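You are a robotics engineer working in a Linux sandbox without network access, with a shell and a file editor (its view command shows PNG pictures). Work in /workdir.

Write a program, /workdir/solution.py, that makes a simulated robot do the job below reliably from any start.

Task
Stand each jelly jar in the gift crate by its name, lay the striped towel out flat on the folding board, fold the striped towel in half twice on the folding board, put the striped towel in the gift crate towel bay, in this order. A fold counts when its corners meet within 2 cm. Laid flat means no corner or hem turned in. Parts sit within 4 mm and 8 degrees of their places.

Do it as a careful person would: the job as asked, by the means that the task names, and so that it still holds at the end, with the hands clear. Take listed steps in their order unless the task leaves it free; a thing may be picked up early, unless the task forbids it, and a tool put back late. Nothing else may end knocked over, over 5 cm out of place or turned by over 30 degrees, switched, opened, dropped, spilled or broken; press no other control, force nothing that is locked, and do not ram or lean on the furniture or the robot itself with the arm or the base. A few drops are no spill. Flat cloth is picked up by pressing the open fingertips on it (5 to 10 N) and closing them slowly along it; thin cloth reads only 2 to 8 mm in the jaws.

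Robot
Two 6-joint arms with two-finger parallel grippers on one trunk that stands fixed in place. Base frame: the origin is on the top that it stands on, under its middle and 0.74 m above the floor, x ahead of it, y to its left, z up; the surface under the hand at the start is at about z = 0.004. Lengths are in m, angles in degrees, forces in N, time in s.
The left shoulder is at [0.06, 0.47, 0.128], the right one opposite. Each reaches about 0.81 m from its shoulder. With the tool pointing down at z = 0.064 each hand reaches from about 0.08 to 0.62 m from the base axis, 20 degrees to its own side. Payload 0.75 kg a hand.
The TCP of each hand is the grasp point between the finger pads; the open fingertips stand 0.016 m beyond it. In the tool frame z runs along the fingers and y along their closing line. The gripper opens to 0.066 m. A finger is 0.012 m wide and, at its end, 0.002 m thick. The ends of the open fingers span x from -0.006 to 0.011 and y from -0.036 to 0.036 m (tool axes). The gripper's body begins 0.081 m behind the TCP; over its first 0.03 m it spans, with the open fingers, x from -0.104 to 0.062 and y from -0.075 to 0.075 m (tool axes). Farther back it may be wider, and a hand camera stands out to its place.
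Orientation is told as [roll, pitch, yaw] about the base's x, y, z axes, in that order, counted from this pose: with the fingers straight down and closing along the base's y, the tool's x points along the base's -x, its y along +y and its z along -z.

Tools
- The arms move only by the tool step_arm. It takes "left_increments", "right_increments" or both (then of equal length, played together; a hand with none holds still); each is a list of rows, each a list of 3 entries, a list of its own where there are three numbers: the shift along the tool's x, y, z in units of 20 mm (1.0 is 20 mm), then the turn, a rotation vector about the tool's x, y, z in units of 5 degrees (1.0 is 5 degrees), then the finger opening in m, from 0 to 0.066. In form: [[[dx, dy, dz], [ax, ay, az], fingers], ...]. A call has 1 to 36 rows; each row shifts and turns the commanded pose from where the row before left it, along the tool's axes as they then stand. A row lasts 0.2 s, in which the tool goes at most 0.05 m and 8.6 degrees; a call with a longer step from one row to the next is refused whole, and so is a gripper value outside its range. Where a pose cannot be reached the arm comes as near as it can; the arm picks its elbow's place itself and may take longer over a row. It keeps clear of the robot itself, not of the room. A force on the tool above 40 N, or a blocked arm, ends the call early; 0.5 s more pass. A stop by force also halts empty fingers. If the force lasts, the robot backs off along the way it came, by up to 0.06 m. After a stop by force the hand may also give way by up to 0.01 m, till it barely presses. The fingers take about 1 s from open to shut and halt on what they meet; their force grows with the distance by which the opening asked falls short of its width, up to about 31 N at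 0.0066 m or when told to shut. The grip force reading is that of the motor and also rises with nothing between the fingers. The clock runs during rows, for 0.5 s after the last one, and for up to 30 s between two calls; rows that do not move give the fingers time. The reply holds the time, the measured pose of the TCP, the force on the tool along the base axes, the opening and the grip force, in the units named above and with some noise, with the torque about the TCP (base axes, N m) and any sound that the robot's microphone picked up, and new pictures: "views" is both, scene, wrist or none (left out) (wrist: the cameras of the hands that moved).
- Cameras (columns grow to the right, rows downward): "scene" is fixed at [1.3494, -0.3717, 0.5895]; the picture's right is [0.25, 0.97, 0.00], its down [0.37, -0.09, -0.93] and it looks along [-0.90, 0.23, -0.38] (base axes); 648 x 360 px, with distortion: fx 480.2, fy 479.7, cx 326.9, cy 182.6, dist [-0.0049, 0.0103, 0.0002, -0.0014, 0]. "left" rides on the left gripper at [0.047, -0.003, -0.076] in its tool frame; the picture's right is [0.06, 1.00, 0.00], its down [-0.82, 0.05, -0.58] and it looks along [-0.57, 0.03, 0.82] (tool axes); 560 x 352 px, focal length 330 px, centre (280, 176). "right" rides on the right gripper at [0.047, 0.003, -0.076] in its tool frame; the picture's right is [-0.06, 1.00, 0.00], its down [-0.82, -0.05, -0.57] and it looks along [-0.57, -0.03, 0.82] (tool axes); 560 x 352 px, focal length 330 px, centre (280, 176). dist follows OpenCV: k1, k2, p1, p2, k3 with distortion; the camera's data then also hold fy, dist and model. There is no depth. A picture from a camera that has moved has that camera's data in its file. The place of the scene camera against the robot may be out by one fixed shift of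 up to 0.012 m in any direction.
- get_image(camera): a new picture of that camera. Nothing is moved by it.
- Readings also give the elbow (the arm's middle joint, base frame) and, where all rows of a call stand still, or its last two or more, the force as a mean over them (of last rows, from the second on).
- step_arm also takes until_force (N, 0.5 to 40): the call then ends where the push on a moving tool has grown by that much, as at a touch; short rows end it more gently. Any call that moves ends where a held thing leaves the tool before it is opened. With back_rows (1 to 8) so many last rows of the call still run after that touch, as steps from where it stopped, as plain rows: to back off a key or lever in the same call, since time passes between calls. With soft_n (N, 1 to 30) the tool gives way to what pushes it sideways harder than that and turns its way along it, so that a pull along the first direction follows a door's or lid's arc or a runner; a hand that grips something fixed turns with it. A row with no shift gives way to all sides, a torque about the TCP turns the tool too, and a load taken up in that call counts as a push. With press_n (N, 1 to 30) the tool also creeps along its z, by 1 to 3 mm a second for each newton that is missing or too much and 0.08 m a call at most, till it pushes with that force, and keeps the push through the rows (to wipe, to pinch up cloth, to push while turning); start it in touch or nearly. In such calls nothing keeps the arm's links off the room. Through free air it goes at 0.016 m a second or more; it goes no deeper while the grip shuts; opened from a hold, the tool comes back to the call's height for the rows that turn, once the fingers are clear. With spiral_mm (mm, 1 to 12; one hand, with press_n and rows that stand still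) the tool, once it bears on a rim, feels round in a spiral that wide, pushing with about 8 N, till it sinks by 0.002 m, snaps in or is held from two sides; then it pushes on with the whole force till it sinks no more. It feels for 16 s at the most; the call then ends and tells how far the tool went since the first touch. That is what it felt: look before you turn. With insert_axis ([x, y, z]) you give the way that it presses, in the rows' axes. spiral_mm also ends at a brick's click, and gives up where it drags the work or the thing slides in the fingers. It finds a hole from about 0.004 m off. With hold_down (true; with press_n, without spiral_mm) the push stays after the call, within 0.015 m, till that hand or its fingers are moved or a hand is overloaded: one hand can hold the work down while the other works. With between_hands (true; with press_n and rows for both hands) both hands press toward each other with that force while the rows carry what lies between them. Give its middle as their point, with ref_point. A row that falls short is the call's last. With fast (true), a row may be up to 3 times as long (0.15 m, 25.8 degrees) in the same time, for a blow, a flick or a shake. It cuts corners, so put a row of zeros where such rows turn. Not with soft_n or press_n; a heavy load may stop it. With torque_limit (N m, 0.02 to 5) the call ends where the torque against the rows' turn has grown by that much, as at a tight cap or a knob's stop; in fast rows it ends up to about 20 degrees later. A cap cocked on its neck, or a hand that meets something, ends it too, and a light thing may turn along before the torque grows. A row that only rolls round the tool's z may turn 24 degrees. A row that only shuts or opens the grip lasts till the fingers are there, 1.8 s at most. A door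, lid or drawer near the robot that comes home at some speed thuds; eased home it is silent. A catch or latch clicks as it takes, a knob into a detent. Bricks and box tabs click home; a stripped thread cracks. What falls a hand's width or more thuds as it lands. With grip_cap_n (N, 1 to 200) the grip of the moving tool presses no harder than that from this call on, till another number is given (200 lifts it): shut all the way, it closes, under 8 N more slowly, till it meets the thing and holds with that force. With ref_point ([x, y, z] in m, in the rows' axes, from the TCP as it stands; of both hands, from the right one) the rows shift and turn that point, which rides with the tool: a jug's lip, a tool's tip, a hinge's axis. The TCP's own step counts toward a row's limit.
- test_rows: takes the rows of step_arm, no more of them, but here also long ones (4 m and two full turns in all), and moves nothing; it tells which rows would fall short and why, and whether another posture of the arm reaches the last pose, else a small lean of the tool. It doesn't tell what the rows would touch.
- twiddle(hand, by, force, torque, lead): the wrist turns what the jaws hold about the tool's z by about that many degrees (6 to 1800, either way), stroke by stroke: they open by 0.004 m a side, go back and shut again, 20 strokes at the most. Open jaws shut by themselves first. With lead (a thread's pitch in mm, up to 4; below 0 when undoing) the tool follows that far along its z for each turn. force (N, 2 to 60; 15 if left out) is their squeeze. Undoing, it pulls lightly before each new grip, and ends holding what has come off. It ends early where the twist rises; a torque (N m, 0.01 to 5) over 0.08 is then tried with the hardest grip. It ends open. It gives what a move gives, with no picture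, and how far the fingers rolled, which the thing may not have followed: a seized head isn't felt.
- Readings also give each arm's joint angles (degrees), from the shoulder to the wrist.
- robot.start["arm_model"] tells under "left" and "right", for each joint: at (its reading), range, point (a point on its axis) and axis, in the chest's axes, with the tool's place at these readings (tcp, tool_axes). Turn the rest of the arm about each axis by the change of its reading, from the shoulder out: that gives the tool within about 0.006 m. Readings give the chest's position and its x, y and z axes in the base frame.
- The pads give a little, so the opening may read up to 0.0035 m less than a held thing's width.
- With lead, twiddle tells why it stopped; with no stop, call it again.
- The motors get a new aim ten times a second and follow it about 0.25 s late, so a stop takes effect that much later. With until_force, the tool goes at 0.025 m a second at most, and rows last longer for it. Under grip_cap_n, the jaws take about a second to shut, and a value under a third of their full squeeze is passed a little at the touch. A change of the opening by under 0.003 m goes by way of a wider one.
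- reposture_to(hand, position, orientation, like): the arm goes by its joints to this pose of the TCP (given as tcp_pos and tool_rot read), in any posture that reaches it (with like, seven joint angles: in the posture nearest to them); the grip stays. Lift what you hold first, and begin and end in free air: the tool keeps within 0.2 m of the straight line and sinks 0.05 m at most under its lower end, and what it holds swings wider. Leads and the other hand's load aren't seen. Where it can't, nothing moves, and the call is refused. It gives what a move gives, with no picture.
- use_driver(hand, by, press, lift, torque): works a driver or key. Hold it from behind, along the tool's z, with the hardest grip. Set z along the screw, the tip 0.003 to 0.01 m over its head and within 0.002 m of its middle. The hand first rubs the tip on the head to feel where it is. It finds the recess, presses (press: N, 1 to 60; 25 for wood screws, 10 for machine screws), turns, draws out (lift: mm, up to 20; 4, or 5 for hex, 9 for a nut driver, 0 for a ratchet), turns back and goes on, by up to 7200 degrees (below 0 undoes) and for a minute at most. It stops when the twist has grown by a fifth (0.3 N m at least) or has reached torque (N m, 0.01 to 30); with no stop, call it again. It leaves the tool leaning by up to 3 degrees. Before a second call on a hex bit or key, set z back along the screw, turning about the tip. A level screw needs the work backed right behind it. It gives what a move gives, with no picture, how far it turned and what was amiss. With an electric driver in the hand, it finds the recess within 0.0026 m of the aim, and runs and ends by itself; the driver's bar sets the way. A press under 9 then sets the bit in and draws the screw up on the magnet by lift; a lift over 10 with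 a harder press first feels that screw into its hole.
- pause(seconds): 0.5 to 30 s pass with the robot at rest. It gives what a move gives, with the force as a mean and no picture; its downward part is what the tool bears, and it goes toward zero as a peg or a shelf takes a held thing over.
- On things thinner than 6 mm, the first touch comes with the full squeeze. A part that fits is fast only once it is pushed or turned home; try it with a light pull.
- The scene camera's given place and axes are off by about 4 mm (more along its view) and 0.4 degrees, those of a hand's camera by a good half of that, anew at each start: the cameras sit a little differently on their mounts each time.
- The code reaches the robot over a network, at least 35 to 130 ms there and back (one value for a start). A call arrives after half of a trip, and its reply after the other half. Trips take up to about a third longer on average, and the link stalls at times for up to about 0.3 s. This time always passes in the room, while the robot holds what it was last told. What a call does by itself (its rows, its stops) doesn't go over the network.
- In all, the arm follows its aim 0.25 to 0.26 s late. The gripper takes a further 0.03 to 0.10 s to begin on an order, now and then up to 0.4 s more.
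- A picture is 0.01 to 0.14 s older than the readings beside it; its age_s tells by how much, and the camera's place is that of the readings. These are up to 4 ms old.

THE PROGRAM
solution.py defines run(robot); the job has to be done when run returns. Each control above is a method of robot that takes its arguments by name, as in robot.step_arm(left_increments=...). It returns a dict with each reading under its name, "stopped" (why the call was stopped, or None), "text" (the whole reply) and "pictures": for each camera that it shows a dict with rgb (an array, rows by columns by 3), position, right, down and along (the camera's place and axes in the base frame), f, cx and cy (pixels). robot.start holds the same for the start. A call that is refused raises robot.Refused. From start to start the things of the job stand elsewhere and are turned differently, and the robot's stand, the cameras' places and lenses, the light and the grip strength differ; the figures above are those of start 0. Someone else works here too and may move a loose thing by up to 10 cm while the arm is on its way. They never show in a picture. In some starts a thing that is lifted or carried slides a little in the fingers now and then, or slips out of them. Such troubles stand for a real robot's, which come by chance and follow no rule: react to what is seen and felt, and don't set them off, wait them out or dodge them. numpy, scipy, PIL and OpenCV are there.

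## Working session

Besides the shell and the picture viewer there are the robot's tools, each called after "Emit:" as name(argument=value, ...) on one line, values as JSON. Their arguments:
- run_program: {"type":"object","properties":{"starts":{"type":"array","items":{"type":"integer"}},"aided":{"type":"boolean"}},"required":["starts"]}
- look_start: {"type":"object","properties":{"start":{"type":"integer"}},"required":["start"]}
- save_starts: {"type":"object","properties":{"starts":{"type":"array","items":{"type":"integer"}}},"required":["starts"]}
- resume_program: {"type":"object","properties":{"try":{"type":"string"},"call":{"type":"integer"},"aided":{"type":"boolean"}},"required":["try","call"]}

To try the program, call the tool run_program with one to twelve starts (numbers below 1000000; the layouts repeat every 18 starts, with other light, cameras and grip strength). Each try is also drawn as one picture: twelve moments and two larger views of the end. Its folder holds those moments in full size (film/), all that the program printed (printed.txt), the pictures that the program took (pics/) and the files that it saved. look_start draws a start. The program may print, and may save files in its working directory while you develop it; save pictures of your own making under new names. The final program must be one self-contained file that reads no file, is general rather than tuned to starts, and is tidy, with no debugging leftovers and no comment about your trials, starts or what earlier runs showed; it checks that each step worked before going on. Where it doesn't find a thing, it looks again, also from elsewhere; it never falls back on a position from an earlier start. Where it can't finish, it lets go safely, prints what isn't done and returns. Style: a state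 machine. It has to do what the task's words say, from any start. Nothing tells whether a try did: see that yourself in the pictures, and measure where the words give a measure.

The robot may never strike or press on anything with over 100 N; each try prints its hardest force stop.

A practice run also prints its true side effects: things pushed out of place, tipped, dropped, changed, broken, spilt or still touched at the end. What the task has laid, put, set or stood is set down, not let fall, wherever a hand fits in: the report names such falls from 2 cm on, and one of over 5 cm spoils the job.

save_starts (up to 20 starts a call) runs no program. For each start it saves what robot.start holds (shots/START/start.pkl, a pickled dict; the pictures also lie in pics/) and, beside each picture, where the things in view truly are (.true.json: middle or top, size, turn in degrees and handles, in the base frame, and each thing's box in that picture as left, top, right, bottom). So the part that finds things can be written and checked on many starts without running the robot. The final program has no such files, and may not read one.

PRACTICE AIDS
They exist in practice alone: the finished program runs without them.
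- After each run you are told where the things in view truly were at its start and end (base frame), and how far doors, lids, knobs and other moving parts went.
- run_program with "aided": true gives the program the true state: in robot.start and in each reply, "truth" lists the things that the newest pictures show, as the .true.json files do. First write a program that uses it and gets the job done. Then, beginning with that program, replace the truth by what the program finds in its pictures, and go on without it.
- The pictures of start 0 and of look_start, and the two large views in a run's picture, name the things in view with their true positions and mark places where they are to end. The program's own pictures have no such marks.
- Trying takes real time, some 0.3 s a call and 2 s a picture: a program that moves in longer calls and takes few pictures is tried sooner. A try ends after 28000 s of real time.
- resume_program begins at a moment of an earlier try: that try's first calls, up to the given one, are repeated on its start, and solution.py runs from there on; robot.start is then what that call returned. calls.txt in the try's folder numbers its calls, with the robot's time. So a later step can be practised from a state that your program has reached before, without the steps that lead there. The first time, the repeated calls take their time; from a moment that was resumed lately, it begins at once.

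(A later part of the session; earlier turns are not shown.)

Emit:
resume_program(try="022_start11", call=196, aided=true)

```text
start 11: the program ran to its end; ended at 286 s after 17 calls; force stops 0; side effects: none; picture: runs/037_start11/film.png
truly, at the start (base frame, m): cherry jelly jar middle [0.015, 0.235, 0.032], turned 152.0 degrees; peach jelly jar middle [0.153, 0.11, 0.032], turned -51.0 degrees; grape jelly jar middle [0.081, 0.314, 0.032], turned 58.0 degrees; mint jelly jar middle [0.139, 0.228, 0.032], turned 98.0 degrees; striped towel middle [0.398, -0.468, 0.018], its own corners [[0.317, -0.56, 0.001], [0.326, -0.5, 0.001], [0.388, -0.358, 0.004], [0.419, -0.487, 0.025]], 28% lying open; folding board top [0.31, -0.145, 0.004], turned 90.0 degrees; gift crate towel bay top [0.345, 0.192, 0.006], turned 90.0 degrees; gift crate middle [0.345, 0.24, 0.021], turned 90.0 degrees
truly, at the end (base frame, m): cherry jelly jar middle [0.254, 0.353, 0.038], turned -146.0 degrees; peach jelly jar middle [0.315, 0.355, 0.038], turned -14.0 degrees; grape jelly jar middle [0.377, 0.355, 0.038], turned 111.0 degrees; mint jelly jar middle [0.439, 0.353, 0.038], turned 130.0 degrees; striped towel middle [0.261, -0.149, 0.011], its own corners [[0.173, 0.039, 0.005], [0.406, -0.048, 0.005], [0.185, -0.3, 0.036], [0.191, -0.314, 0.005]], 59% lying open; folding board top [0.31, -0.145, 0.004], turned 90.0 degrees; gift crate middle [0.345, 0.24, 0.021], turned 90.0 degrees
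trial(s,22,0.066,0.02,0.008)
start t261 [166,39,5] [422,41,5] [431,-314,9] [180,-310,5] | top 14 open 0.99 spread 441 w []
pushed to 0 11 shut at 47 38 w [0.0, 9.2] aside [np.float64(16.0), np.float64(0.0)]
down [[184, 1, 17], [198, -271, 18]] t282 [173,39,5] [406,-48,5] [220,-302,26] [191,-315,5] | top 37 open 0.59 spread 354 w [0.0, 9.5]
end t286 [173,39,5] [406,-48,5] [185,-300,36] [191,-314,5] | top 36 open 0.59 spread 353 w [18.0, 17.3]
OVERHANG [-222, 13]
real 55 15:55:02
```

Emit:
resume_program(try="022_start11", call=196, aided=true)

```text
start 11: the program ran to its end; ended at 285 s after 17 calls; force stops 0; side effects: none; picture: runs/038_start11/film.png
truly, at the start (base frame, m): cherry jelly jar middle [0.015, 0.235, 0.032], turned 152.0 degrees; peach jelly jar middle [0.153, 0.11, 0.032], turned -51.0 degrees; grape jelly jar middle [0.081, 0.314, 0.032], turned 58.0 degrees; mint jelly jar middle [0.139, 0.228, 0.032], turned 98.0 degrees; striped towel middle [0.398, -0.468, 0.018], its own corners [[0.317, -0.56, 0.001], [0.326, -0.5, 0.001], [0.388, -0.358, 0.004], [0.419, -0.487, 0.025]], 28% lying open; folding board top [0.31, -0.145, 0.004], turned 90.0 degrees; gift crate towel bay top [0.345, 0.192, 0.006], turned 90.0 degrees; gift crate middle [0.345, 0.24, 0.021], turned 90.0 degrees
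truly, at the end (base frame, m): cherry jelly jar middle [0.254, 0.353, 0.038], turned -146.0 degrees; peach jelly jar middle [0.315, 0.355, 0.038], turned -14.0 degrees; grape jelly jar middle [0.377, 0.355, 0.038], turned 111.0 degrees; mint jelly jar middle [0.439, 0.353, 0.038], turned 130.0 degrees; striped towel middle [0.266, -0.155, 0.011], its own corners [[0.183, 0.041, 0.005], [0.418, -0.059, 0.005], [0.186, -0.298, 0.034], [0.186, -0.313, 0.005]], 63% lying open; folding board top [0.31, -0.145, 0.004], turned 90.0 degrees; gift crate middle [0.345, 0.24, 0.021], turned 90.0 degrees
trial(s,22,0.066,0.002,0.012)
start t261 [166,39,5] [422,41,5] [431,-314,9] [180,-310,5] | top 14 open 0.99 spread 441 w []
pushed to -7 -7 shut at 23 23 w [0.0, 5.4] aside [np.float64(16.0), np.float64(0.0)]
down [[185, 0, 16], [198, -272, 18]] t281 [183,41,5] [418,-60,5] [199,-305,29] [183,-312,5] | top 37 open 0.62 spread 353 w [0.0, 1.7]
end t285 [183,41,5] [418,-59,5] [186,-298,34] [186,-313,5] | top 38 open 0.63 spread 354 w [18.0, 17.7]
OVERHANG [-233, 12]
real 43 15:56:59
```

Emit:
resume_program(try="022_start11", call=196, aided=true)

```text
start 11: the program ran to its end; ended at 283 s after 16 calls; force stops 0; side effects: none; picture: runs/039_start11/film.png
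truly, at the start (base frame, m): cherry jelly jar middle [0.015, 0.235, 0.032], turned 152.0 degrees; peach jelly jar middle [0.153, 0.11, 0.032], turned -51.0 degrees; grape jelly jar middle [0.081, 0.314, 0.032], turned 58.0 degrees; mint jelly jar middle [0.139, 0.228, 0.032], turned 98.0 degrees; striped towel middle [0.398, -0.468, 0.018], its own corners [[0.317, -0.56, 0.001], [0.326, -0.5, 0.001], [0.388, -0.358, 0.004], [0.419, -0.487, 0.025]], 28% lying open; folding board top [0.31, -0.145, 0.004], turned 90.0 degrees; gift crate towel bay top [0.345, 0.192, 0.006], turned 90.0 degrees; gift crate middle [0.345, 0.24, 0.021], turned 90.0 degrees
truly, at the end (base frame, m): cherry jelly jar middle [0.254, 0.353, 0.038], turned -146.0 degrees; peach jelly jar middle [0.315, 0.355, 0.038], turned -14.0 degrees; grape jelly jar middle [0.377, 0.355, 0.038], turned 111.0 degrees; mint jelly jar middle [0.439, 0.353, 0.038], turned 130.0 degrees; striped towel middle [0.292, -0.138, 0.008], its own corners [[0.167, 0.041, 0.005], [0.424, 0.02, 0.005], [0.313, -0.301, 0.026], [0.18, -0.31, 0.005]], 85% lying open; folding board top [0.31, -0.145, 0.004], turned 90.0 degrees; gift crate middle [0.345, 0.24, 0.021], turned 90.0 degrees
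trial(s,12,0.025,0.015,0.008)
start t261 [166,39,5] [422,41,5] [431,-314,9] [180,-310,5] | top 14 open 0.99 spread 441 w []
pushed to -4 5 shut at 39 28 w [0.0, 2.0] aside [np.float64(12.0), np.float64(0.0)]
down [[368, -1, 21], [381, -275, 28]] t278 [166,40,5] [422,30,5] [388,-302,42] [180,-310,5] | top 42 open 0.92 spread 417 w [0.0, 1.4]
end t283 [167,41,5] [424,20,5] [313,-301,26] [180,-310,5] | top 35 open 0.85 spread 410 w [17.7, 18.0]
OVERHANG [-56, 68]
real 31 15:58:18
```

```bash
cd /workdir/dev; wc -l parts/*; cat parts/70_fold.py
```

```text
   23 parts/00_head.py
  161 parts/10_geometry.py
  259 parts/20_arm.py
   94 parts/30_board.py
  121 parts/33_crate.py
  246 parts/36_jars.py
  129 parts/40_outline.py
  187 parts/50_cloth.py
  225 parts/60_spread.py
  196 parts/70_fold.py
  145 parts/80_job.py
 1786 total
# ---------------------------------------------------------------- folding the towel and putting it away

class Hem(namedtuple("Hem", "corner way side inset yaw lean aside", defaults=(0.0,))):
    """A place on a hem, `inset` along `side` from a corner, and how a hand stands there.

    `way` leads from the hem into the cloth. The hand leans that way by `lean`, and along the hem by `aside`.
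    """

    def place(self, inward, z):
        return at_height(self.corner + self.inset * self.side + inward * self.way, z)

    def axes(self, share=1.0):
        x, y = share * self.lean * self.way
        return spin([y, -x, 0]) @ tool_axes(self.yaw, self.aside)

    def goal(self, inward, z, opening=OPEN):
        """The goal that puts the outer fingertip so far inward of the hem."""
        axes = self.axes()
        to_middle = opening / 2 * axes[:, 1] * np.sign(axes[:2, 1] @ self.way)
        return Goal(self.place(inward, z) + to_middle, axes, opening)

    def seen_in(self, view):
        """The hem with its corner where a close view shows it. None if the view does not show it."""
        outline = Outline([view], self.corner, 0.13)
        outward, sideways = outline.edge(self.corner, self.way, self.side), outline.edge(self.corner, self.side, self.way)
        dbg('HEM', view.arm.name, self.corner, outward, sideways)  # DBG
        if outward is None:
            return None
        return self._replace(corner=self.corner + outward * self.way + (sideways or 0.0) * self.side)


class Folder:
    """Folds the towel hem to hem, and carries it to the bay by its hems."""

    RUN_UP, FORCE = 0.012, 7
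    INSET = 0.04
    STYLES = "AAA"  # DBG
    OVERHANGS = {'A': (0.04, 0.04), 'B': (0.04, 0.04), 'P': (0.03, 0.028)}  # DBG

    def __init__(self, cloth):
        self.cloth, self.rig, self.board = cloth, cloth.rig, cloth.board

    @staticmethod
    def in_reach(arm, hem, *spots):
        """The hem with the least lean along it that lets the hand reach these (inward, z, opening) spots."""
        for aside in sorted(np.arange(-36, 37, 2.0), key=abs):
            if all(arm.reaches(hem._replace(aside=aside).goal(*spot)) for spot in spots):
                return hem._replace(aside=aside)
        raise Trouble(f"the {arm.name} hand does not reach the hem at {hem.corner.round(2)}")

    def make_room(self, box, end):
        """Slide the folded towel along if a fingertip has no room on the board beyond this end. Tells whether it did."""
        right = self.rig.right
        lacking = (end * self.board.local(box.corners)[:, 1]).max() + self.RUN_UP + 0.005 - BOARD_HALF[1]
        if lacking > 0:
            spot = box.frame.place([0, -end * box.size[1] / 4])
            self.cloth.drag({right: spot}, {right: spot - end * (lacking + 0.012) * box.along})
        return lacking > 0

    def take(self, hems, step):
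        """Pinch hems with all their layers. Returns them as they were seen from close by, or None.

        The outer fingertip is pressed on the board and pushes the hem up into an arch, on which the fingers close.
        """
        rig, style = self.rig, self.STYLES[step]
        lean, outer, opening, end = {'A': ((2, 3, 5)[step], -0.009, 0.062, 0.036), 'B': (0, 0.006, 0.047, 0.036),
                                     'P': ((22, 25, 20)[step], -0.012, OPEN, 0.028)}[style]
        dbg('STYLE', step, style); rig.robot.log.append(dict(style=style, step=step))  # DBG
        hems = {arm: self.in_reach(arm, hem._replace(lean=lean), (outer, 0.03, opening), (end, BOARD_TOP, SHUT)) for arm, hem in hems.items()}
        rig.move({arm: [hem.goal(outer, 0.045, opening)] for arm, hem in hems.items()}, rest=1)
        hems = {arm: hem.seen_in(rig.look(arm)) for arm, hem in hems.items()}
        if not all(hems.values()):
            return None
        rig.close_in({arm: [hem.goal(outer, BOARD_TOP + z, opening) for z in (0.025, 0.013, 0.005)]
                      for arm, hem in hems.items()}, 0.15)
        floor = lambda arm: arm.pose.at[2] - arm.width / 2 * abs(arm.pose.axes[2, 1])
        if style == 'P':
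            rig.move({arm: [Goal()] for arm in hems}, least_rows=4, press_n=5)
            note(self, 'TOUCH', hems)  # DBG
            for inward, opening, rest in ((0.02, OPEN, 0), (end, SHUT, 2)):
                rig.move({arm: [hem.goal(inward, floor(arm), opening)] for arm, hem in hems.items()},
                         speed=0.025, least_rows=7, rest=rest, press_n=5)
        else:
            self.cloth.press(list(hems), self.FORCE)
            note(self, 'TOUCH', hems)  # DBG
            shift = end - outer - opening / 2
            if rig.move({arm: [Goal(arm.goal.at + at_height(shift * hem.way, 0), None, SHUT)] for arm, hem in hems.items()},
                        least_rows=8, rest=2, press_n=self.FORCE):
                rig.move({arm: [Goal(opening=SHUT)] for arm in hems}, rest=3)
        note(self, 'SHUT', hems)  # DBG
        rig.move({arm: [Goal(arm.pose.at + 0.02 * UP, hem.axes(), SHUT)] for arm, hem in hems.items()}, speed=0.06)
        if all(map(self.cloth.holds, hems)):
            return hems
        self.let_go(hems)
        return None

    def let_go(self, hems, outward=0.02):
        """Open the hands away from the cloth, and lift them."""
        self.rig.move({arm: [Goal(arm.goal.at - at_height(outward * hem.way, 0), None, 0.05)] for arm, hem in hems.items()},
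                      least_rows=6, rest=1)
        self.cloth.lift_off(hems)

    def fold(self, hems, ends, step, pull):
        """Turn each hand's hem over onto the one at its other end. Tells whether the hands held all the way.

        The towel is first drawn taut by `pull`. What stands beyond the pinch, the `overhang`, unrolls when let go.
        """
        rig, cloth = self.rig, self.cloth
        hems, overhang = self.take(hems, step), self.OVERHANGS[self.STYLES[step]][step]
        if not hems:
            return False
        rig.move({arm: [Goal(arm.goal.at - at_height(pull * hem.way, 0))] for arm, hem in hems.items()}, speed=0.06, rest=1)
        note(self, 'PULLED', hems, True)  # DBG
        starts = {arm: at_height(arm.pose.at, 0.016) for arm in hems}
        ends = {arm: end._replace(corner=end.corner + (pull + 0.01) * end.way, aside=hems[arm].aside) for arm, end in ends.items()}

        def arc(arm, angle):
            way = ends[arm].place(overhang, 0.022) - starts[arm]
            cosine, sine = toward(angle)
            lean = np.interp(angle, [0, 120], [-hems[arm].lean, ends[arm].lean])
            return Goal(starts[arm] + (1 - cosine) / 2 * way + 0.4 * sine * length(way) * UP, ends[arm]._replace(lean=lean).axes())

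        for angles in ((50, 90, 120, 150), (180,)):
            rig.move({arm: [arc(arm, angle) for angle in angles] for arm in hems}, speed=0.09, rest=1)
            if not all(map(cloth.holds, hems)):
                cloth.put_down(list(hems))
                return False
            ends = {arm: end.seen_in(rig.look(arm)) or end for arm, end in ends.items()}
            note(self, 'ARC%d' % angles[-1], ends)  # DBG
        rig.close_in({arm: [arc(arm, 180)] for arm in hems})
        rig.settle(list(hems), 0.002, 2)
        note(self, 'DOWN', ends, True)  # DBG
        # The trailing finger sweeps the overhang out, as one turns a page.
        rig.move({arm: [Goal(end.place(overhang - 0.004, 0.022), None, 0.018)] for arm, end in ends.items()}, rest=2)
        for gone, z, share, speed in ((0.024, 0.042, 1, 0.04), (0.049, 0.042, 0.5, 0.06), (0.049, 0.085, 0, 0.1)):
            rig.move({arm: [Goal(end.place(overhang - gone, z), end.axes(share))] for arm, end in ends.items()}, speed)
        return True

    def fold_lengthwise(self, box):
        """The far long hem onto the near one, with both hands."""
        corners = [tip.at for tip in box.tips]
        hems, ends = {}, {}
        for arm, (far, near) in zip(self.rig.arms, ((2, 3), (1, 0))):
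            side = -arm.side * box.along
            hems[arm] = Hem(corners[far], -box.across, side, self.INSET, heading(side), 0)
            ends[arm] = hems[arm]._replace(corner=corners[near], way=box.across, lean=20)
        return self.fold(hems, ends, 0, max(0.0, 0.16 - corners[3][0]))       # clear of the pole

    def fold_across(self, box):
        """The right end of the strip onto the left one, with the right hand."""
        near_right, _, _, near_left = box.corners
        hem = Hem(near_right, box.along, box.across, 0.05, heading(-box.across), 0)
        pull = np.clip(near_left[1] - min(self.board.centre[1] + 0.175, 0.07), 0.015 * (self.STYLES[1] == 'P'), 0.05)
        lean = np.interp(near_left[1] - pull, [0.07, 0.11], [15, 0])        # as far as the arm reaches
        end = hem._replace(corner=near_left, way=-box.along, lean=lean)
        return self.fold({self.rig.right: hem}, {self.rig.right: end}, 1, pull)

    def lift(self, box):
        """Lift the folded towel by its hems with the left hand. Returns the hold, or None."""
        left = self.rig.left
        hems = self.take({left: Hem(box.corners[3], -box.along, box.across, 0.052, heading(box.across), 0)}, 2)
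        if not hems:
            return None
        hem = hems[left]
        self.rig.go(left, *(left.upright(hem.place(inward, z), hem.yaw) for inward, z in ((0.04, 0.07), (0.07, 0.15), (0.06, 0.22))),
                    speed=0.1)
        note(self, 'LIFTED', hems, True)  # DBG
        return hem

    def stow(self, held, crate):
        """Lay the hanging towel in the bay, the same side up. Tells whether the hand held all the way."""
        rig, left = self.rig, self.rig.left
        way, side = toward(crate.yaw + 180), toward(crate.yaw - 90)
        hem = Hem(crate.place(BAY + TOWEL[::-1] / 4), way, side, held.inset, crate.yaw - 90, 0)
        overhang = 0.014 if self.STYLES[2] == 'P' else 0.03
        for path, speed in (([(0.125, 0.22), (0.125, 0.17)], 0.15),
                            ([(0.11, 0.14), (0.08, 0.108), (0.03, 0.05), (0.008, 0.028), (0.0, 0.019)], 0.08)):
            if not self.cloth.holds(left):
                return False
            rig.go(left, *(Goal(hem.place(overhang + behind, z), hem.axes()) for behind, z in path), speed=speed)
            rig.settle([left], 0.003, 1)
        note(self, 'IN', {left: hem}, True)  # DBG
        laid = self.cloth.holds(left)
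        rig.go(left, hem.goal(-0.016, 0.019, 0.05), least_rows=6, rest=1)
        self.cloth.lift_off([left])
        return laid

    def take_out(self, outline, crate):
        """Lift the towel out of the crate and put it on the board. Tells whether the hand held."""
        cloth, left = self.cloth, self.rig.left
        spot = outline.points[length(outline.points - crate.place(BAY)).argmin()]
        held = cloth.pinch({left: Grip(spot, toward(-90))})
        x, y = self.board.place([-0.03, 0.1])
        held = held and cloth.carry({left: [(*spot, 0.3, -90), (x, y - 0.06, 0.27, -90), (x, y, 0.1, -90)]}, 0.15)
        cloth.put_down([left])
        return held
```

```bash
cd /workdir/dev; cat parts/00_head.py parts/10_geometry.py parts/20_arm.py
```

```text
"""Pack the gift crate: stand the jars by their names, spread the towel, fold it twice, put it in the bay.

Lengths are in m and angles in degrees, in the base frame. A hand's pose is the true place of the
middle of its fingertips with the tool's axes; the readings are corrected by joint offsets that are
measured on the folding board at the start.
"""
from collections import Counter, namedtuple

import cv2
import numpy as np
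from scipy import ndimage
from scipy.optimize import least_squares, linear_sum_assignment
from scipy.spatial.transform import Rotation

OPEN, SHUT = 0.066, 0.0
FINGERTIP = 0.016                       # beyond the TCP
BOARD_HALF = np.array([0.158, 0.203])
BOARD_TOP = 0.004
UP = np.array([0.0, 0.0, 1.0])


class Trouble(Exception):
    """A step did not work; the message says what was seen or felt."""
# ---------------------------------------------------------------- geometry

FINGERS_DOWN = np.diag([-1.0, 1.0, -1.0])
Pose = namedtuple("Pose", "at axes")


def turn(axis, degrees):
    """Rotation matrix about base axis 0, 1 or 2."""
    c, s = np.cos(np.radians(degrees)), np.sin(np.radians(degrees))
    i, j = (axis + 1) % 3, (axis + 2) % 3
    matrix = np.eye(3)
    matrix[i, i], matrix[i, j], matrix[j, i], matrix[j, j] = c, -s, s, c
    return matrix


def spin(degrees):
    """Rotation matrix of a rotation vector."""
    return Rotation.from_rotvec(degrees, degrees=True).as_matrix()


def spin_between(first, second):
    """Rotation vector that takes the first axes to the second, told in the first."""
    return Rotation.from_matrix(first.T @ second).as_rotvec(degrees=True)


def tool_axes(yaw, lean=0.0, way=None):
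    """Fingers down with the camera looking toward `yaw`, then leaned to point toward `way` (or `yaw`)."""
    x, y = lean * toward(yaw if way is None else way)
    return spin([y, -x, 0]) @ turn(2, yaw) @ FINGERS_DOWN


def yaw_and_lean(axes):
    """The yaw of tool axes, and their lean as a vector over the table."""
    lean = unit(axes[:2, 2]) * np.degrees(np.arccos(np.clip(-axes[2, 2], -1, 1)))
    return heading(-(spin([-lean[1], lean[0], 0]) @ axes)[:, 0]), lean


def heading(vector):
    return np.degrees(np.arctan2(vector[1], vector[0]))


def toward(degrees):
    return np.array([np.cos(np.radians(degrees)), np.sin(np.radians(degrees))])


def wrap(degrees, period=360.0):
    return (degrees + period / 2) % period - period / 2


def length(vector):
    return np.linalg.norm(vector, axis=-1)


def unit(vector):
    return vector / np.maximum(length(vector), 1e-12)[..., None]


def at_height(points, z):
    points = np.asarray(points, float)[..., :2]
    return np.concatenate([points, np.full(points.shape[:-1] + (1,), z)], axis=-1)


class Frame(namedtuple("Frame", "centre yaw")):
    """Place and turn of a thing on the table."""

    def place(self, local):
        return self.centre + np.asarray(local, float) @ turn(2, self.yaw)[:2, :2].T

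    def local(self, points):
        return (np.asarray(points, float)[..., :2] - self.centre) @ turn(2, self.yaw)[:2, :2]

    def corners(self, half):
        return self.place(np.array([[-1, -1], [1, -1], [1, 1], [-1, 1]]) * half)


class Grid:
    """A raster over the table: rows run along x, columns along y."""

    def __init__(self, centre, half, cell):
        count = np.round(np.broadcast_to(half, 2) / cell).astype(int)
        self.origin, self.cell, self.shape = np.asarray(centre[:2]) - count * cell, cell, tuple(2 * count + 1)

    def points(self):
        return self.place(np.moveaxis(np.indices(self.shape), 0, -1))

    def place(self, index):
        return self.origin + np.asarray(index) * self.cell

    def index(self, points):
        return (np.asarray(points)[..., :2] - self.origin) / self.cell

    def read(self, raster, points):
        index = np.moveaxis(self.index(points), -1, 0)
        return ndimage.map_coordinates(raster.astype(np.float32), index, order=1)


class View:
    """A picture with the camera that took it. `axes` holds right, down and along as columns."""

    def __init__(self, picture):
        self.rgb = np.asarray(picture["rgb"], np.uint8)
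        self.at = np.array(picture["position"], float)
        axes = np.array([picture["right"], picture["down"], picture["along"]], float).T
        self.axes = Rotation.from_matrix(axes).as_matrix()
        self.focal = np.array([picture["f"], picture.get("fy", picture["f"])], float)
        self.middle = np.array([picture["cx"], picture["cy"]], float) - 0.5
        self.distortion = np.array(picture.get("dist", np.zeros(5)), float)

    def project(self, points):
        """Pixels (column, row) of points; far outside the picture for points behind the camera."""
        seen = (np.asarray(points) - self.at) @ self.axes
        depth = np.maximum(seen[..., 2], 1e-6)
        x, y = np.clip(seen[..., 0] / depth, -2, 2), np.clip(seen[..., 1] / depth, -2, 2)
        k1, k2, p1, p2, k3 = self.distortion
        r2 = np.minimum(x * x + y * y, 1.0)
        radial = 1 + r2 * (k1 + r2 * (k2 + r2 * k3))
        bent = np.stack([x * radial + 2 * p1 * x * y + p2 * (r2 + 2 * x * x),
                         y * radial + p1 * (r2 + 2 * y * y) + 2 * p2 * x * y], axis=-1)
        return np.where(seen[..., 2:] > 0.005, bent * self.focal + self.middle, -1e4)

    def sights(self, pixels):
        """Directions of pixels in the camera's own axes."""
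        flat = (np.asarray(pixels, float) - self.middle) / self.focal
        if self.distortion.any() and flat.size:
            flat = cv2.undistortPoints(flat.reshape(-1, 1, 2), np.eye(3), self.distortion).reshape(flat.shape)
        return at_height(flat, 1.0)

    def on_level(self, pixels, z):
        rays = self.sights(pixels) @ self.axes.T
        return (self.at + rays * (z - self.at[2]) / np.minimum(rays[..., 2:], -1e-6))[..., :2]

    def colours(self, pixels):
        """Colours at a two-dimensional array of pixels; black outside the picture."""
        return cv2.remap(self.rgb.astype(np.float32), pixels.astype(np.float32), None, cv2.INTER_LINEAR)

    def from_above(self, grid, z):
        return self.colours(self.project(at_height(grid.points(), z)))


def disc(radius):
    return np.uint8(length(np.moveaxis(np.indices((2 * radius + 1,) * 2), 0, -1) - radius) <= radius + 0.3)


def hsv(rgb):
    """Hue in degrees, saturation and brightness from 0 to 1."""
    return np.moveaxis(cv2.cvtColor(np.float32(rgb) / 255, cv2.COLOR_RGB2HSV), -1, 0)


def is_board(rgb):
    hue, saturation, brightness = hsv(rgb)
    return (hue > 10) & (hue < 32) & (saturation > 0.3) & (brightness > 0.2)


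def is_table(rgb):
    hue, saturation, brightness = hsv(rgb)
    return (hue > 38) & (hue < 70) & (saturation > 0.14) & (brightness > 0.35)


def is_wood(rgb):
    hue, saturation, _ = hsv(rgb)
    return (hue > 5) & (hue < 60) & (saturation > 0.1)
# ---------------------------------------------------------------- arms

Goal = namedtuple("Goal", "at axes opening", defaults=(None, None, None))    # None: stays as it is


class Arm:
    """Kinematics, calibration and state of one arm."""

    UPPER_ARM = np.array([0.06, 0.0, 0.30])
    FOREARM = 0.30
    HAND = 0.1997 + FINGERTIP
    WRIST_TO_TOOL = turn(1, 90)
    CAMERA_AT = np.array([0.047, 0.0, -0.076 - FINGERTIP])
    CAMERA_PITCH = 35.0

    def __init__(self, name, start):
        model = start["arm_model"][name]
        self.name = name
        self.side = 1.0 if name == "left" else -1.0
        self.senses = np.array([-self.side, 1, 1, -self.side, 1, -self.side])
        self.shoulder = np.add(start["chest position"], model["point"][1])
        self.limits = np.delete(model["range"], 2, axis=0)
        self.errors = np.zeros(12)      # joint offsets, then the camera's turn and shift on its mount
        self.opening = OPEN
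        self.take_readings(start)
        self.aim = self.reading         # the commanded pose, in the readings' terms
        self.goal = self.pose           # where the last move was to end, in true terms

    def take_readings(self, reply):
        axes = Rotation.from_euler("xyz", reply[self.name + "_tool_rot"], degrees=True).as_matrix() @ FINGERS_DOWN
        self.reading = Pose(np.array(reply[self.name + "_tcp_pos"]) + FINGERTIP * axes[:, 2], axes)
        self.joints = np.delete(reply[self.name + "_joint angles"], 2)
        self.width = reply[self.name + "_grip_width"]
        self.force = np.array(reply[self.name + "_ft_force"])
        self.twist = reply[self.name + "_torque"] @ axes[:, 0]      # that one fingertip bearing more gives

    def forward(self, joints):
        q = joints * self.senses
        upper = turn(2, q[0]) @ turn(1, q[1])
        lower = upper @ turn(1, q[2] - 90)
        hand = lower @ turn(0, q[3]) @ turn(1, q[4]) @ turn(0, q[5])
        at = self.shoulder + upper @ self.UPPER_ARM + self.FOREARM * lower[:, 0] + self.HAND * hand[:, 0]
        return Pose(at, hand @ self.WRIST_TO_TOOL)

    def inverse(self, pose):
        """Joint angles for a pose, with the arm stretched toward it where it is out of reach."""
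        wrist = pose.at - self.HAND * pose.axes[:, 2] - self.shoulder
        span, upper = length(wrist), length(self.UPPER_ARM)
        rise = np.degrees(np.arcsin(wrist[2] / span))
        at_shoulder, at_wrist = (np.degrees(np.arccos(np.clip((a * a + span * span - b * b) / (2 * a * span), -1, 1)))
                                 for a, b in ((upper, self.FOREARM), (self.FOREARM, upper)))
        shoulder = heading(self.UPPER_ARM[::2]) - rise - at_shoulder
        slope = at_wrist - rise
        hand = (turn(2, heading(wrist)) @ turn(1, slope)).T @ pose.axes @ self.WRIST_TO_TOOL.T
        wrist_joints = np.degrees([np.arctan2(hand[1, 0], -hand[2, 0]), np.arccos(np.clip(hand[0, 0], -1, 1)),
                                   np.arctan2(hand[0, 1], hand[0, 2])])
        return np.array([heading(wrist), shoulder, slope + 90 - shoulder, *wrist_joints]) * self.senses

    def offset_by(self, pose, joints, offsets):
        """The pose, carried along with the hand as the joints turn by the offsets."""
        before, after = self.forward(joints), self.forward(joints + offsets)
        change = after.axes @ before.axes.T
        return Pose(after.at + change @ (pose.at - before.at), change @ pose.axes)

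    @property
    def pose(self):
        return self.offset_by(self.reading, self.joints, self.errors[:6])

    def as_read(self, pose):
        return self.offset_by(pose, self.inverse(pose), -self.errors[:6])

    def camera(self, told, joints, errors):
        """True pose of the hand camera from the one that came with its picture."""
        at, axes = self.offset_by(told, joints, errors[:6])
        return Pose(at + axes @ errors[9:], axes @ spin(errors[6:9]))

    def reaches(self, pose):
        """Whether the arm gets there with room to spare, short of a stretched elbow or a straight wrist."""
        joints = self.inverse(pose) - self.errors[:6]
        inside = (joints > self.limits[:, 0] + 4) & (joints < self.limits[:, 1] - 4)
        return inside.all() and joints[2] > 32 and joints[4] > 15 and abs(joints[3]) < 100

    def upright(self, at, yaw, least=0.0):
        """The pose at this place and yaw that leans no farther away from the shoulder than it has to."""
        for lean in np.arange(least, 81, 2.0):
            pose = Pose(np.array(at, float), tool_axes(yaw, lean, self.bearing(at)))
            if self.reaches(pose):
                return pose
        raise Trouble(f"the {self.name} hand does not reach {np.round(at, 2)}")

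    def level(self, at, yaw, most):
        """The most upright pose at this place and yaw that has both fingertips equally high, or None."""
        for lean in sorted(np.arange(-most, most + 1, 2.0), key=abs):
            pose = Pose(np.array(at, float), tool_axes(yaw, lean))
            if self.reaches(pose):
                return pose
        return None

    def roll(self, at, yaw):
        """About how far the wrist is turned from its middle at this place and yaw."""
        return wrap(yaw - self.bearing(at))

    def bearing(self, point):
        return heading(np.asarray(point)[:2] - self.shoulder[:2])

    def viewpoint(self, target, yaw, lean, distance):
        """The pose in which the camera looks at the target from that distance."""
        sight = tool_axes(yaw, lean + self.CAMERA_PITCH)[:, 2]
        axes = tool_axes(yaw, lean)
        return Pose(target - distance * sight - axes @ self.CAMERA_AT, axes)

    def by_least_turn(self, yaws):
        now = self.roll(self.goal.at, yaw_and_lean(self.goal.axes)[0])
        return sorted(yaws, key=lambda yaw: abs(self.roll(self.goal.at, yaw) - now))

    def vantage(self, target, distance, yaws, least_lean=-35):
        """A viewpoint in reach that looks as steeply down as it can, from one of these yaws."""
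        for reach in distance * np.array([1.0, 0.9, 0.8, 0.7, 0.6]):
            for lean in range(least_lean, least_lean + 35 if reach > 0.75 * distance else 40, 5):
                for yaw in yaws:
                    pose = self.viewpoint(target, yaw, lean, reach)
                    if self.reaches(pose) and self.is_clear(pose):
                        return pose
        raise Trouble(f"the {self.name} camera finds no view of {np.round(target, 2)}")

    def is_clear(self, pose):
        """Whether the hand keeps away from the table, its own shoulder and the pole in the middle."""
        hand = pose.at - np.outer([0.0, 0.1, 0.2], pose.axes[:, 2])
        return (pose.at[2] > 0.1 and length(hand[:, :2] - self.shoulder[:2]).min() > 0.13
                and length(hand[:, :2]).min() > 0.15)

    def between(self, start, end, share):
        """A pose on the straight way between two others, which does not turn the wrist through its stop."""
        (yaw, lean), (end_yaw, end_lean) = yaw_and_lean(start.axes), yaw_and_lean(end.axes)
        yaw += share * (self.roll(end.at, end_yaw) - self.roll(start.at, yaw)
                        + wrap(self.bearing(end.at) - self.bearing(start.at)))
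        lean = lean + share * (end_lean - lean)
        return Pose(start.at + share * (end.at - start.at), tool_axes(yaw, length(lean), heading(lean)))

    def rows_to(self, goal, count):
        """`count` rows of step_arm along the straight way to the goal."""
        start, opening = self.goal, self.opening
        left_over = self.as_read(start)
        lag = self.aim.at - left_over.at, spin_between(left_over.axes, self.aim.axes)
        rows = []
        for share in np.arange(1, count + 1) / count:
            at, axes = self.as_read(self.between(start, goal, share))
            aim = Pose(at + (1 - share) * lag[0], axes @ spin((1 - share) * lag[1]))
            shift = aim.at - self.aim.at - FINGERTIP * (aim.axes[:, 2] - self.aim.axes[:, 2])
            self.opening = opening + share * (goal.opening - opening)
            rows.append([(shift @ self.aim.axes / 0.02).tolist(), (spin_between(self.aim.axes, aim.axes) / 5).tolist(),
                         float(np.clip(self.opening, SHUT, OPEN))])
            self.aim = aim
        self.goal = Pose(goal.at, goal.axes)
        return rows

    def complete(self, goal):
        goal = Goal(*goal)
        return Goal(self.goal.at if goal.at is None else np.array(goal.at, float),
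                    self.goal.axes if goal.axes is None else goal.axes,
                    self.opening if goal.opening is None else goal.opening)

    def rows_needed(self, goal, speed):
        """Rows that keep a move within the speed and within what a row may do."""
        poses = [self.aim] + [self.as_read(self.between(self.goal, goal, share)) for share in np.arange(7) / 6]
        angles, ways = np.array([(length(spin_between(a.axes, b.axes)), length(a.at - b.at))
                                 for a, b in zip(poses, poses[1:])]).T
        angle = angles[0] + 6 * angles[1:].max()
        way = ways[0] + 6 * ways[1:].max() + FINGERTIP * np.radians(angle)
        return int(np.ceil(max(way / min(0.2 * speed, 0.045), angle / 7.8, 1e-3)))


class Rig:
    """Both arms and the cameras, in true terms."""

    MOST_ROWS = 36

    def __init__(self, robot):
        self.robot = robot
        self.left, self.right = Arm("left", robot.start), Arm("right", robot.start)
        self.arms = (self.left, self.right)
        self.scene_errors = np.zeros(6)     # the scene camera's turn and shift

    def other(self, arm):
        return self.right if arm is self.left else self.left

    def move(self, paths, speed=0.2, least_rows=1, rest=0, **options):
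        """Take each arm through its goals, in step with the other. Returns why it was stopped, or None."""
        rows = {arm: [] for arm in paths}
        for leg in zip(*paths.values()):
            goals = {arm: arm.complete(goal) for arm, goal in zip(paths, leg)}
            count = max(least_rows, *(arm.rows_needed(goal, speed) for arm, goal in goals.items()))
            for arm, goal in goals.items():
                rows[arm] += arm.rows_to(goal, count)
        for arm in paths:
            rows[arm] += [[[0, 0, 0], [0, 0, 0], rows[arm][-1][2]]] * rest
        for first in range(0, max(map(len, rows.values())), self.MOST_ROWS):
            call = {arm.name + "_increments": rows[arm][first:first + self.MOST_ROWS] for arm in paths}
            reply = self.robot.step_arm(**call, views="none", **options)
            for arm in self.arms:
                arm.take_readings(reply)
            if reply["stopped"] or "press_n" in options:
                for arm in paths:
                    arm.aim, arm.goal = arm.reading, arm.pose
            if reply["stopped"]:
                return reply["stopped"]
        return None

    def go(self, arm, *goals, **options):
        return self.move({arm: goals}, **options)

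    def travel(self, arm, pose, opening=None):
        """Take a free hand to a pose, in an arc round its shoulder, and let it come to rest."""
        at, axes = arm.between(arm.goal, pose, 0.5)
        first, half, last = (length(point[:2] - arm.shoulder[:2]) for point in (arm.goal.at, at, pose.at))
        outward = max(min(first, last, 0.25) - half, 0) * toward(arm.bearing(at))
        self.go(arm, Goal(at + at_height(outward, 0), axes), Goal(*pose, opening), speed=0.25, rest=1)

    def park(self, arm):
        self.travel(arm, Pose(np.array([0.3, arm.side * 0.4, 0.25]), tool_axes(-arm.side * 30)), OPEN)

    def make_way(self, arm):
        """Park the other arm, unless it is over on its own side already."""
        other = self.other(arm)
        if other.side * other.goal.at[1] < 0.3:
            self.park(other)

    def settle(self, arms, within=0.0015, tries=3):
        """Make up for sag and friction until the readings agree with the last goals."""
        for _ in range(tries):
            off = [arm for arm in arms if length(arm.pose.at - arm.goal.at) > within
                   or length(spin_between(arm.pose.axes, arm.goal.axes)) > 600 * within]
            if not off:
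                return
            for arm in off:
                arm.aim = arm.reading
            self.move({arm: [Goal()] for arm in off})

    def close_in(self, paths, speed=0.08):
        """Go through goals that all lead one way, making up on each leg for the lag that the last one showed."""
        for leg in zip(*paths.values()):
            self.move({arm: [goal] for arm, goal in zip(paths, leg)}, speed)
            for arm in paths:
                arm.aim = arm.reading

    def look(self, arm=None):
        """A new picture from an arm's camera, or from the scene camera."""
        name = arm.name if arm else "scene"
        view = View(self.robot.get_image(camera=name)["pictures"][name])
        view.arm, view.told = arm, Pose(view.at, view.axes)
        view.joints, view.opening = (arm.joints, arm.opening) if arm else (None, None)
        view.at, view.axes = self.camera(view, arm.errors if arm else self.scene_errors)
        return view

    @staticmethod
    def camera(view, errors):
        if view.arm:
            return view.arm.camera(view.told, view.joints, errors)
        return Pose(view.told.at + errors[3:], view.told.axes @ spin(errors[:3]))
```

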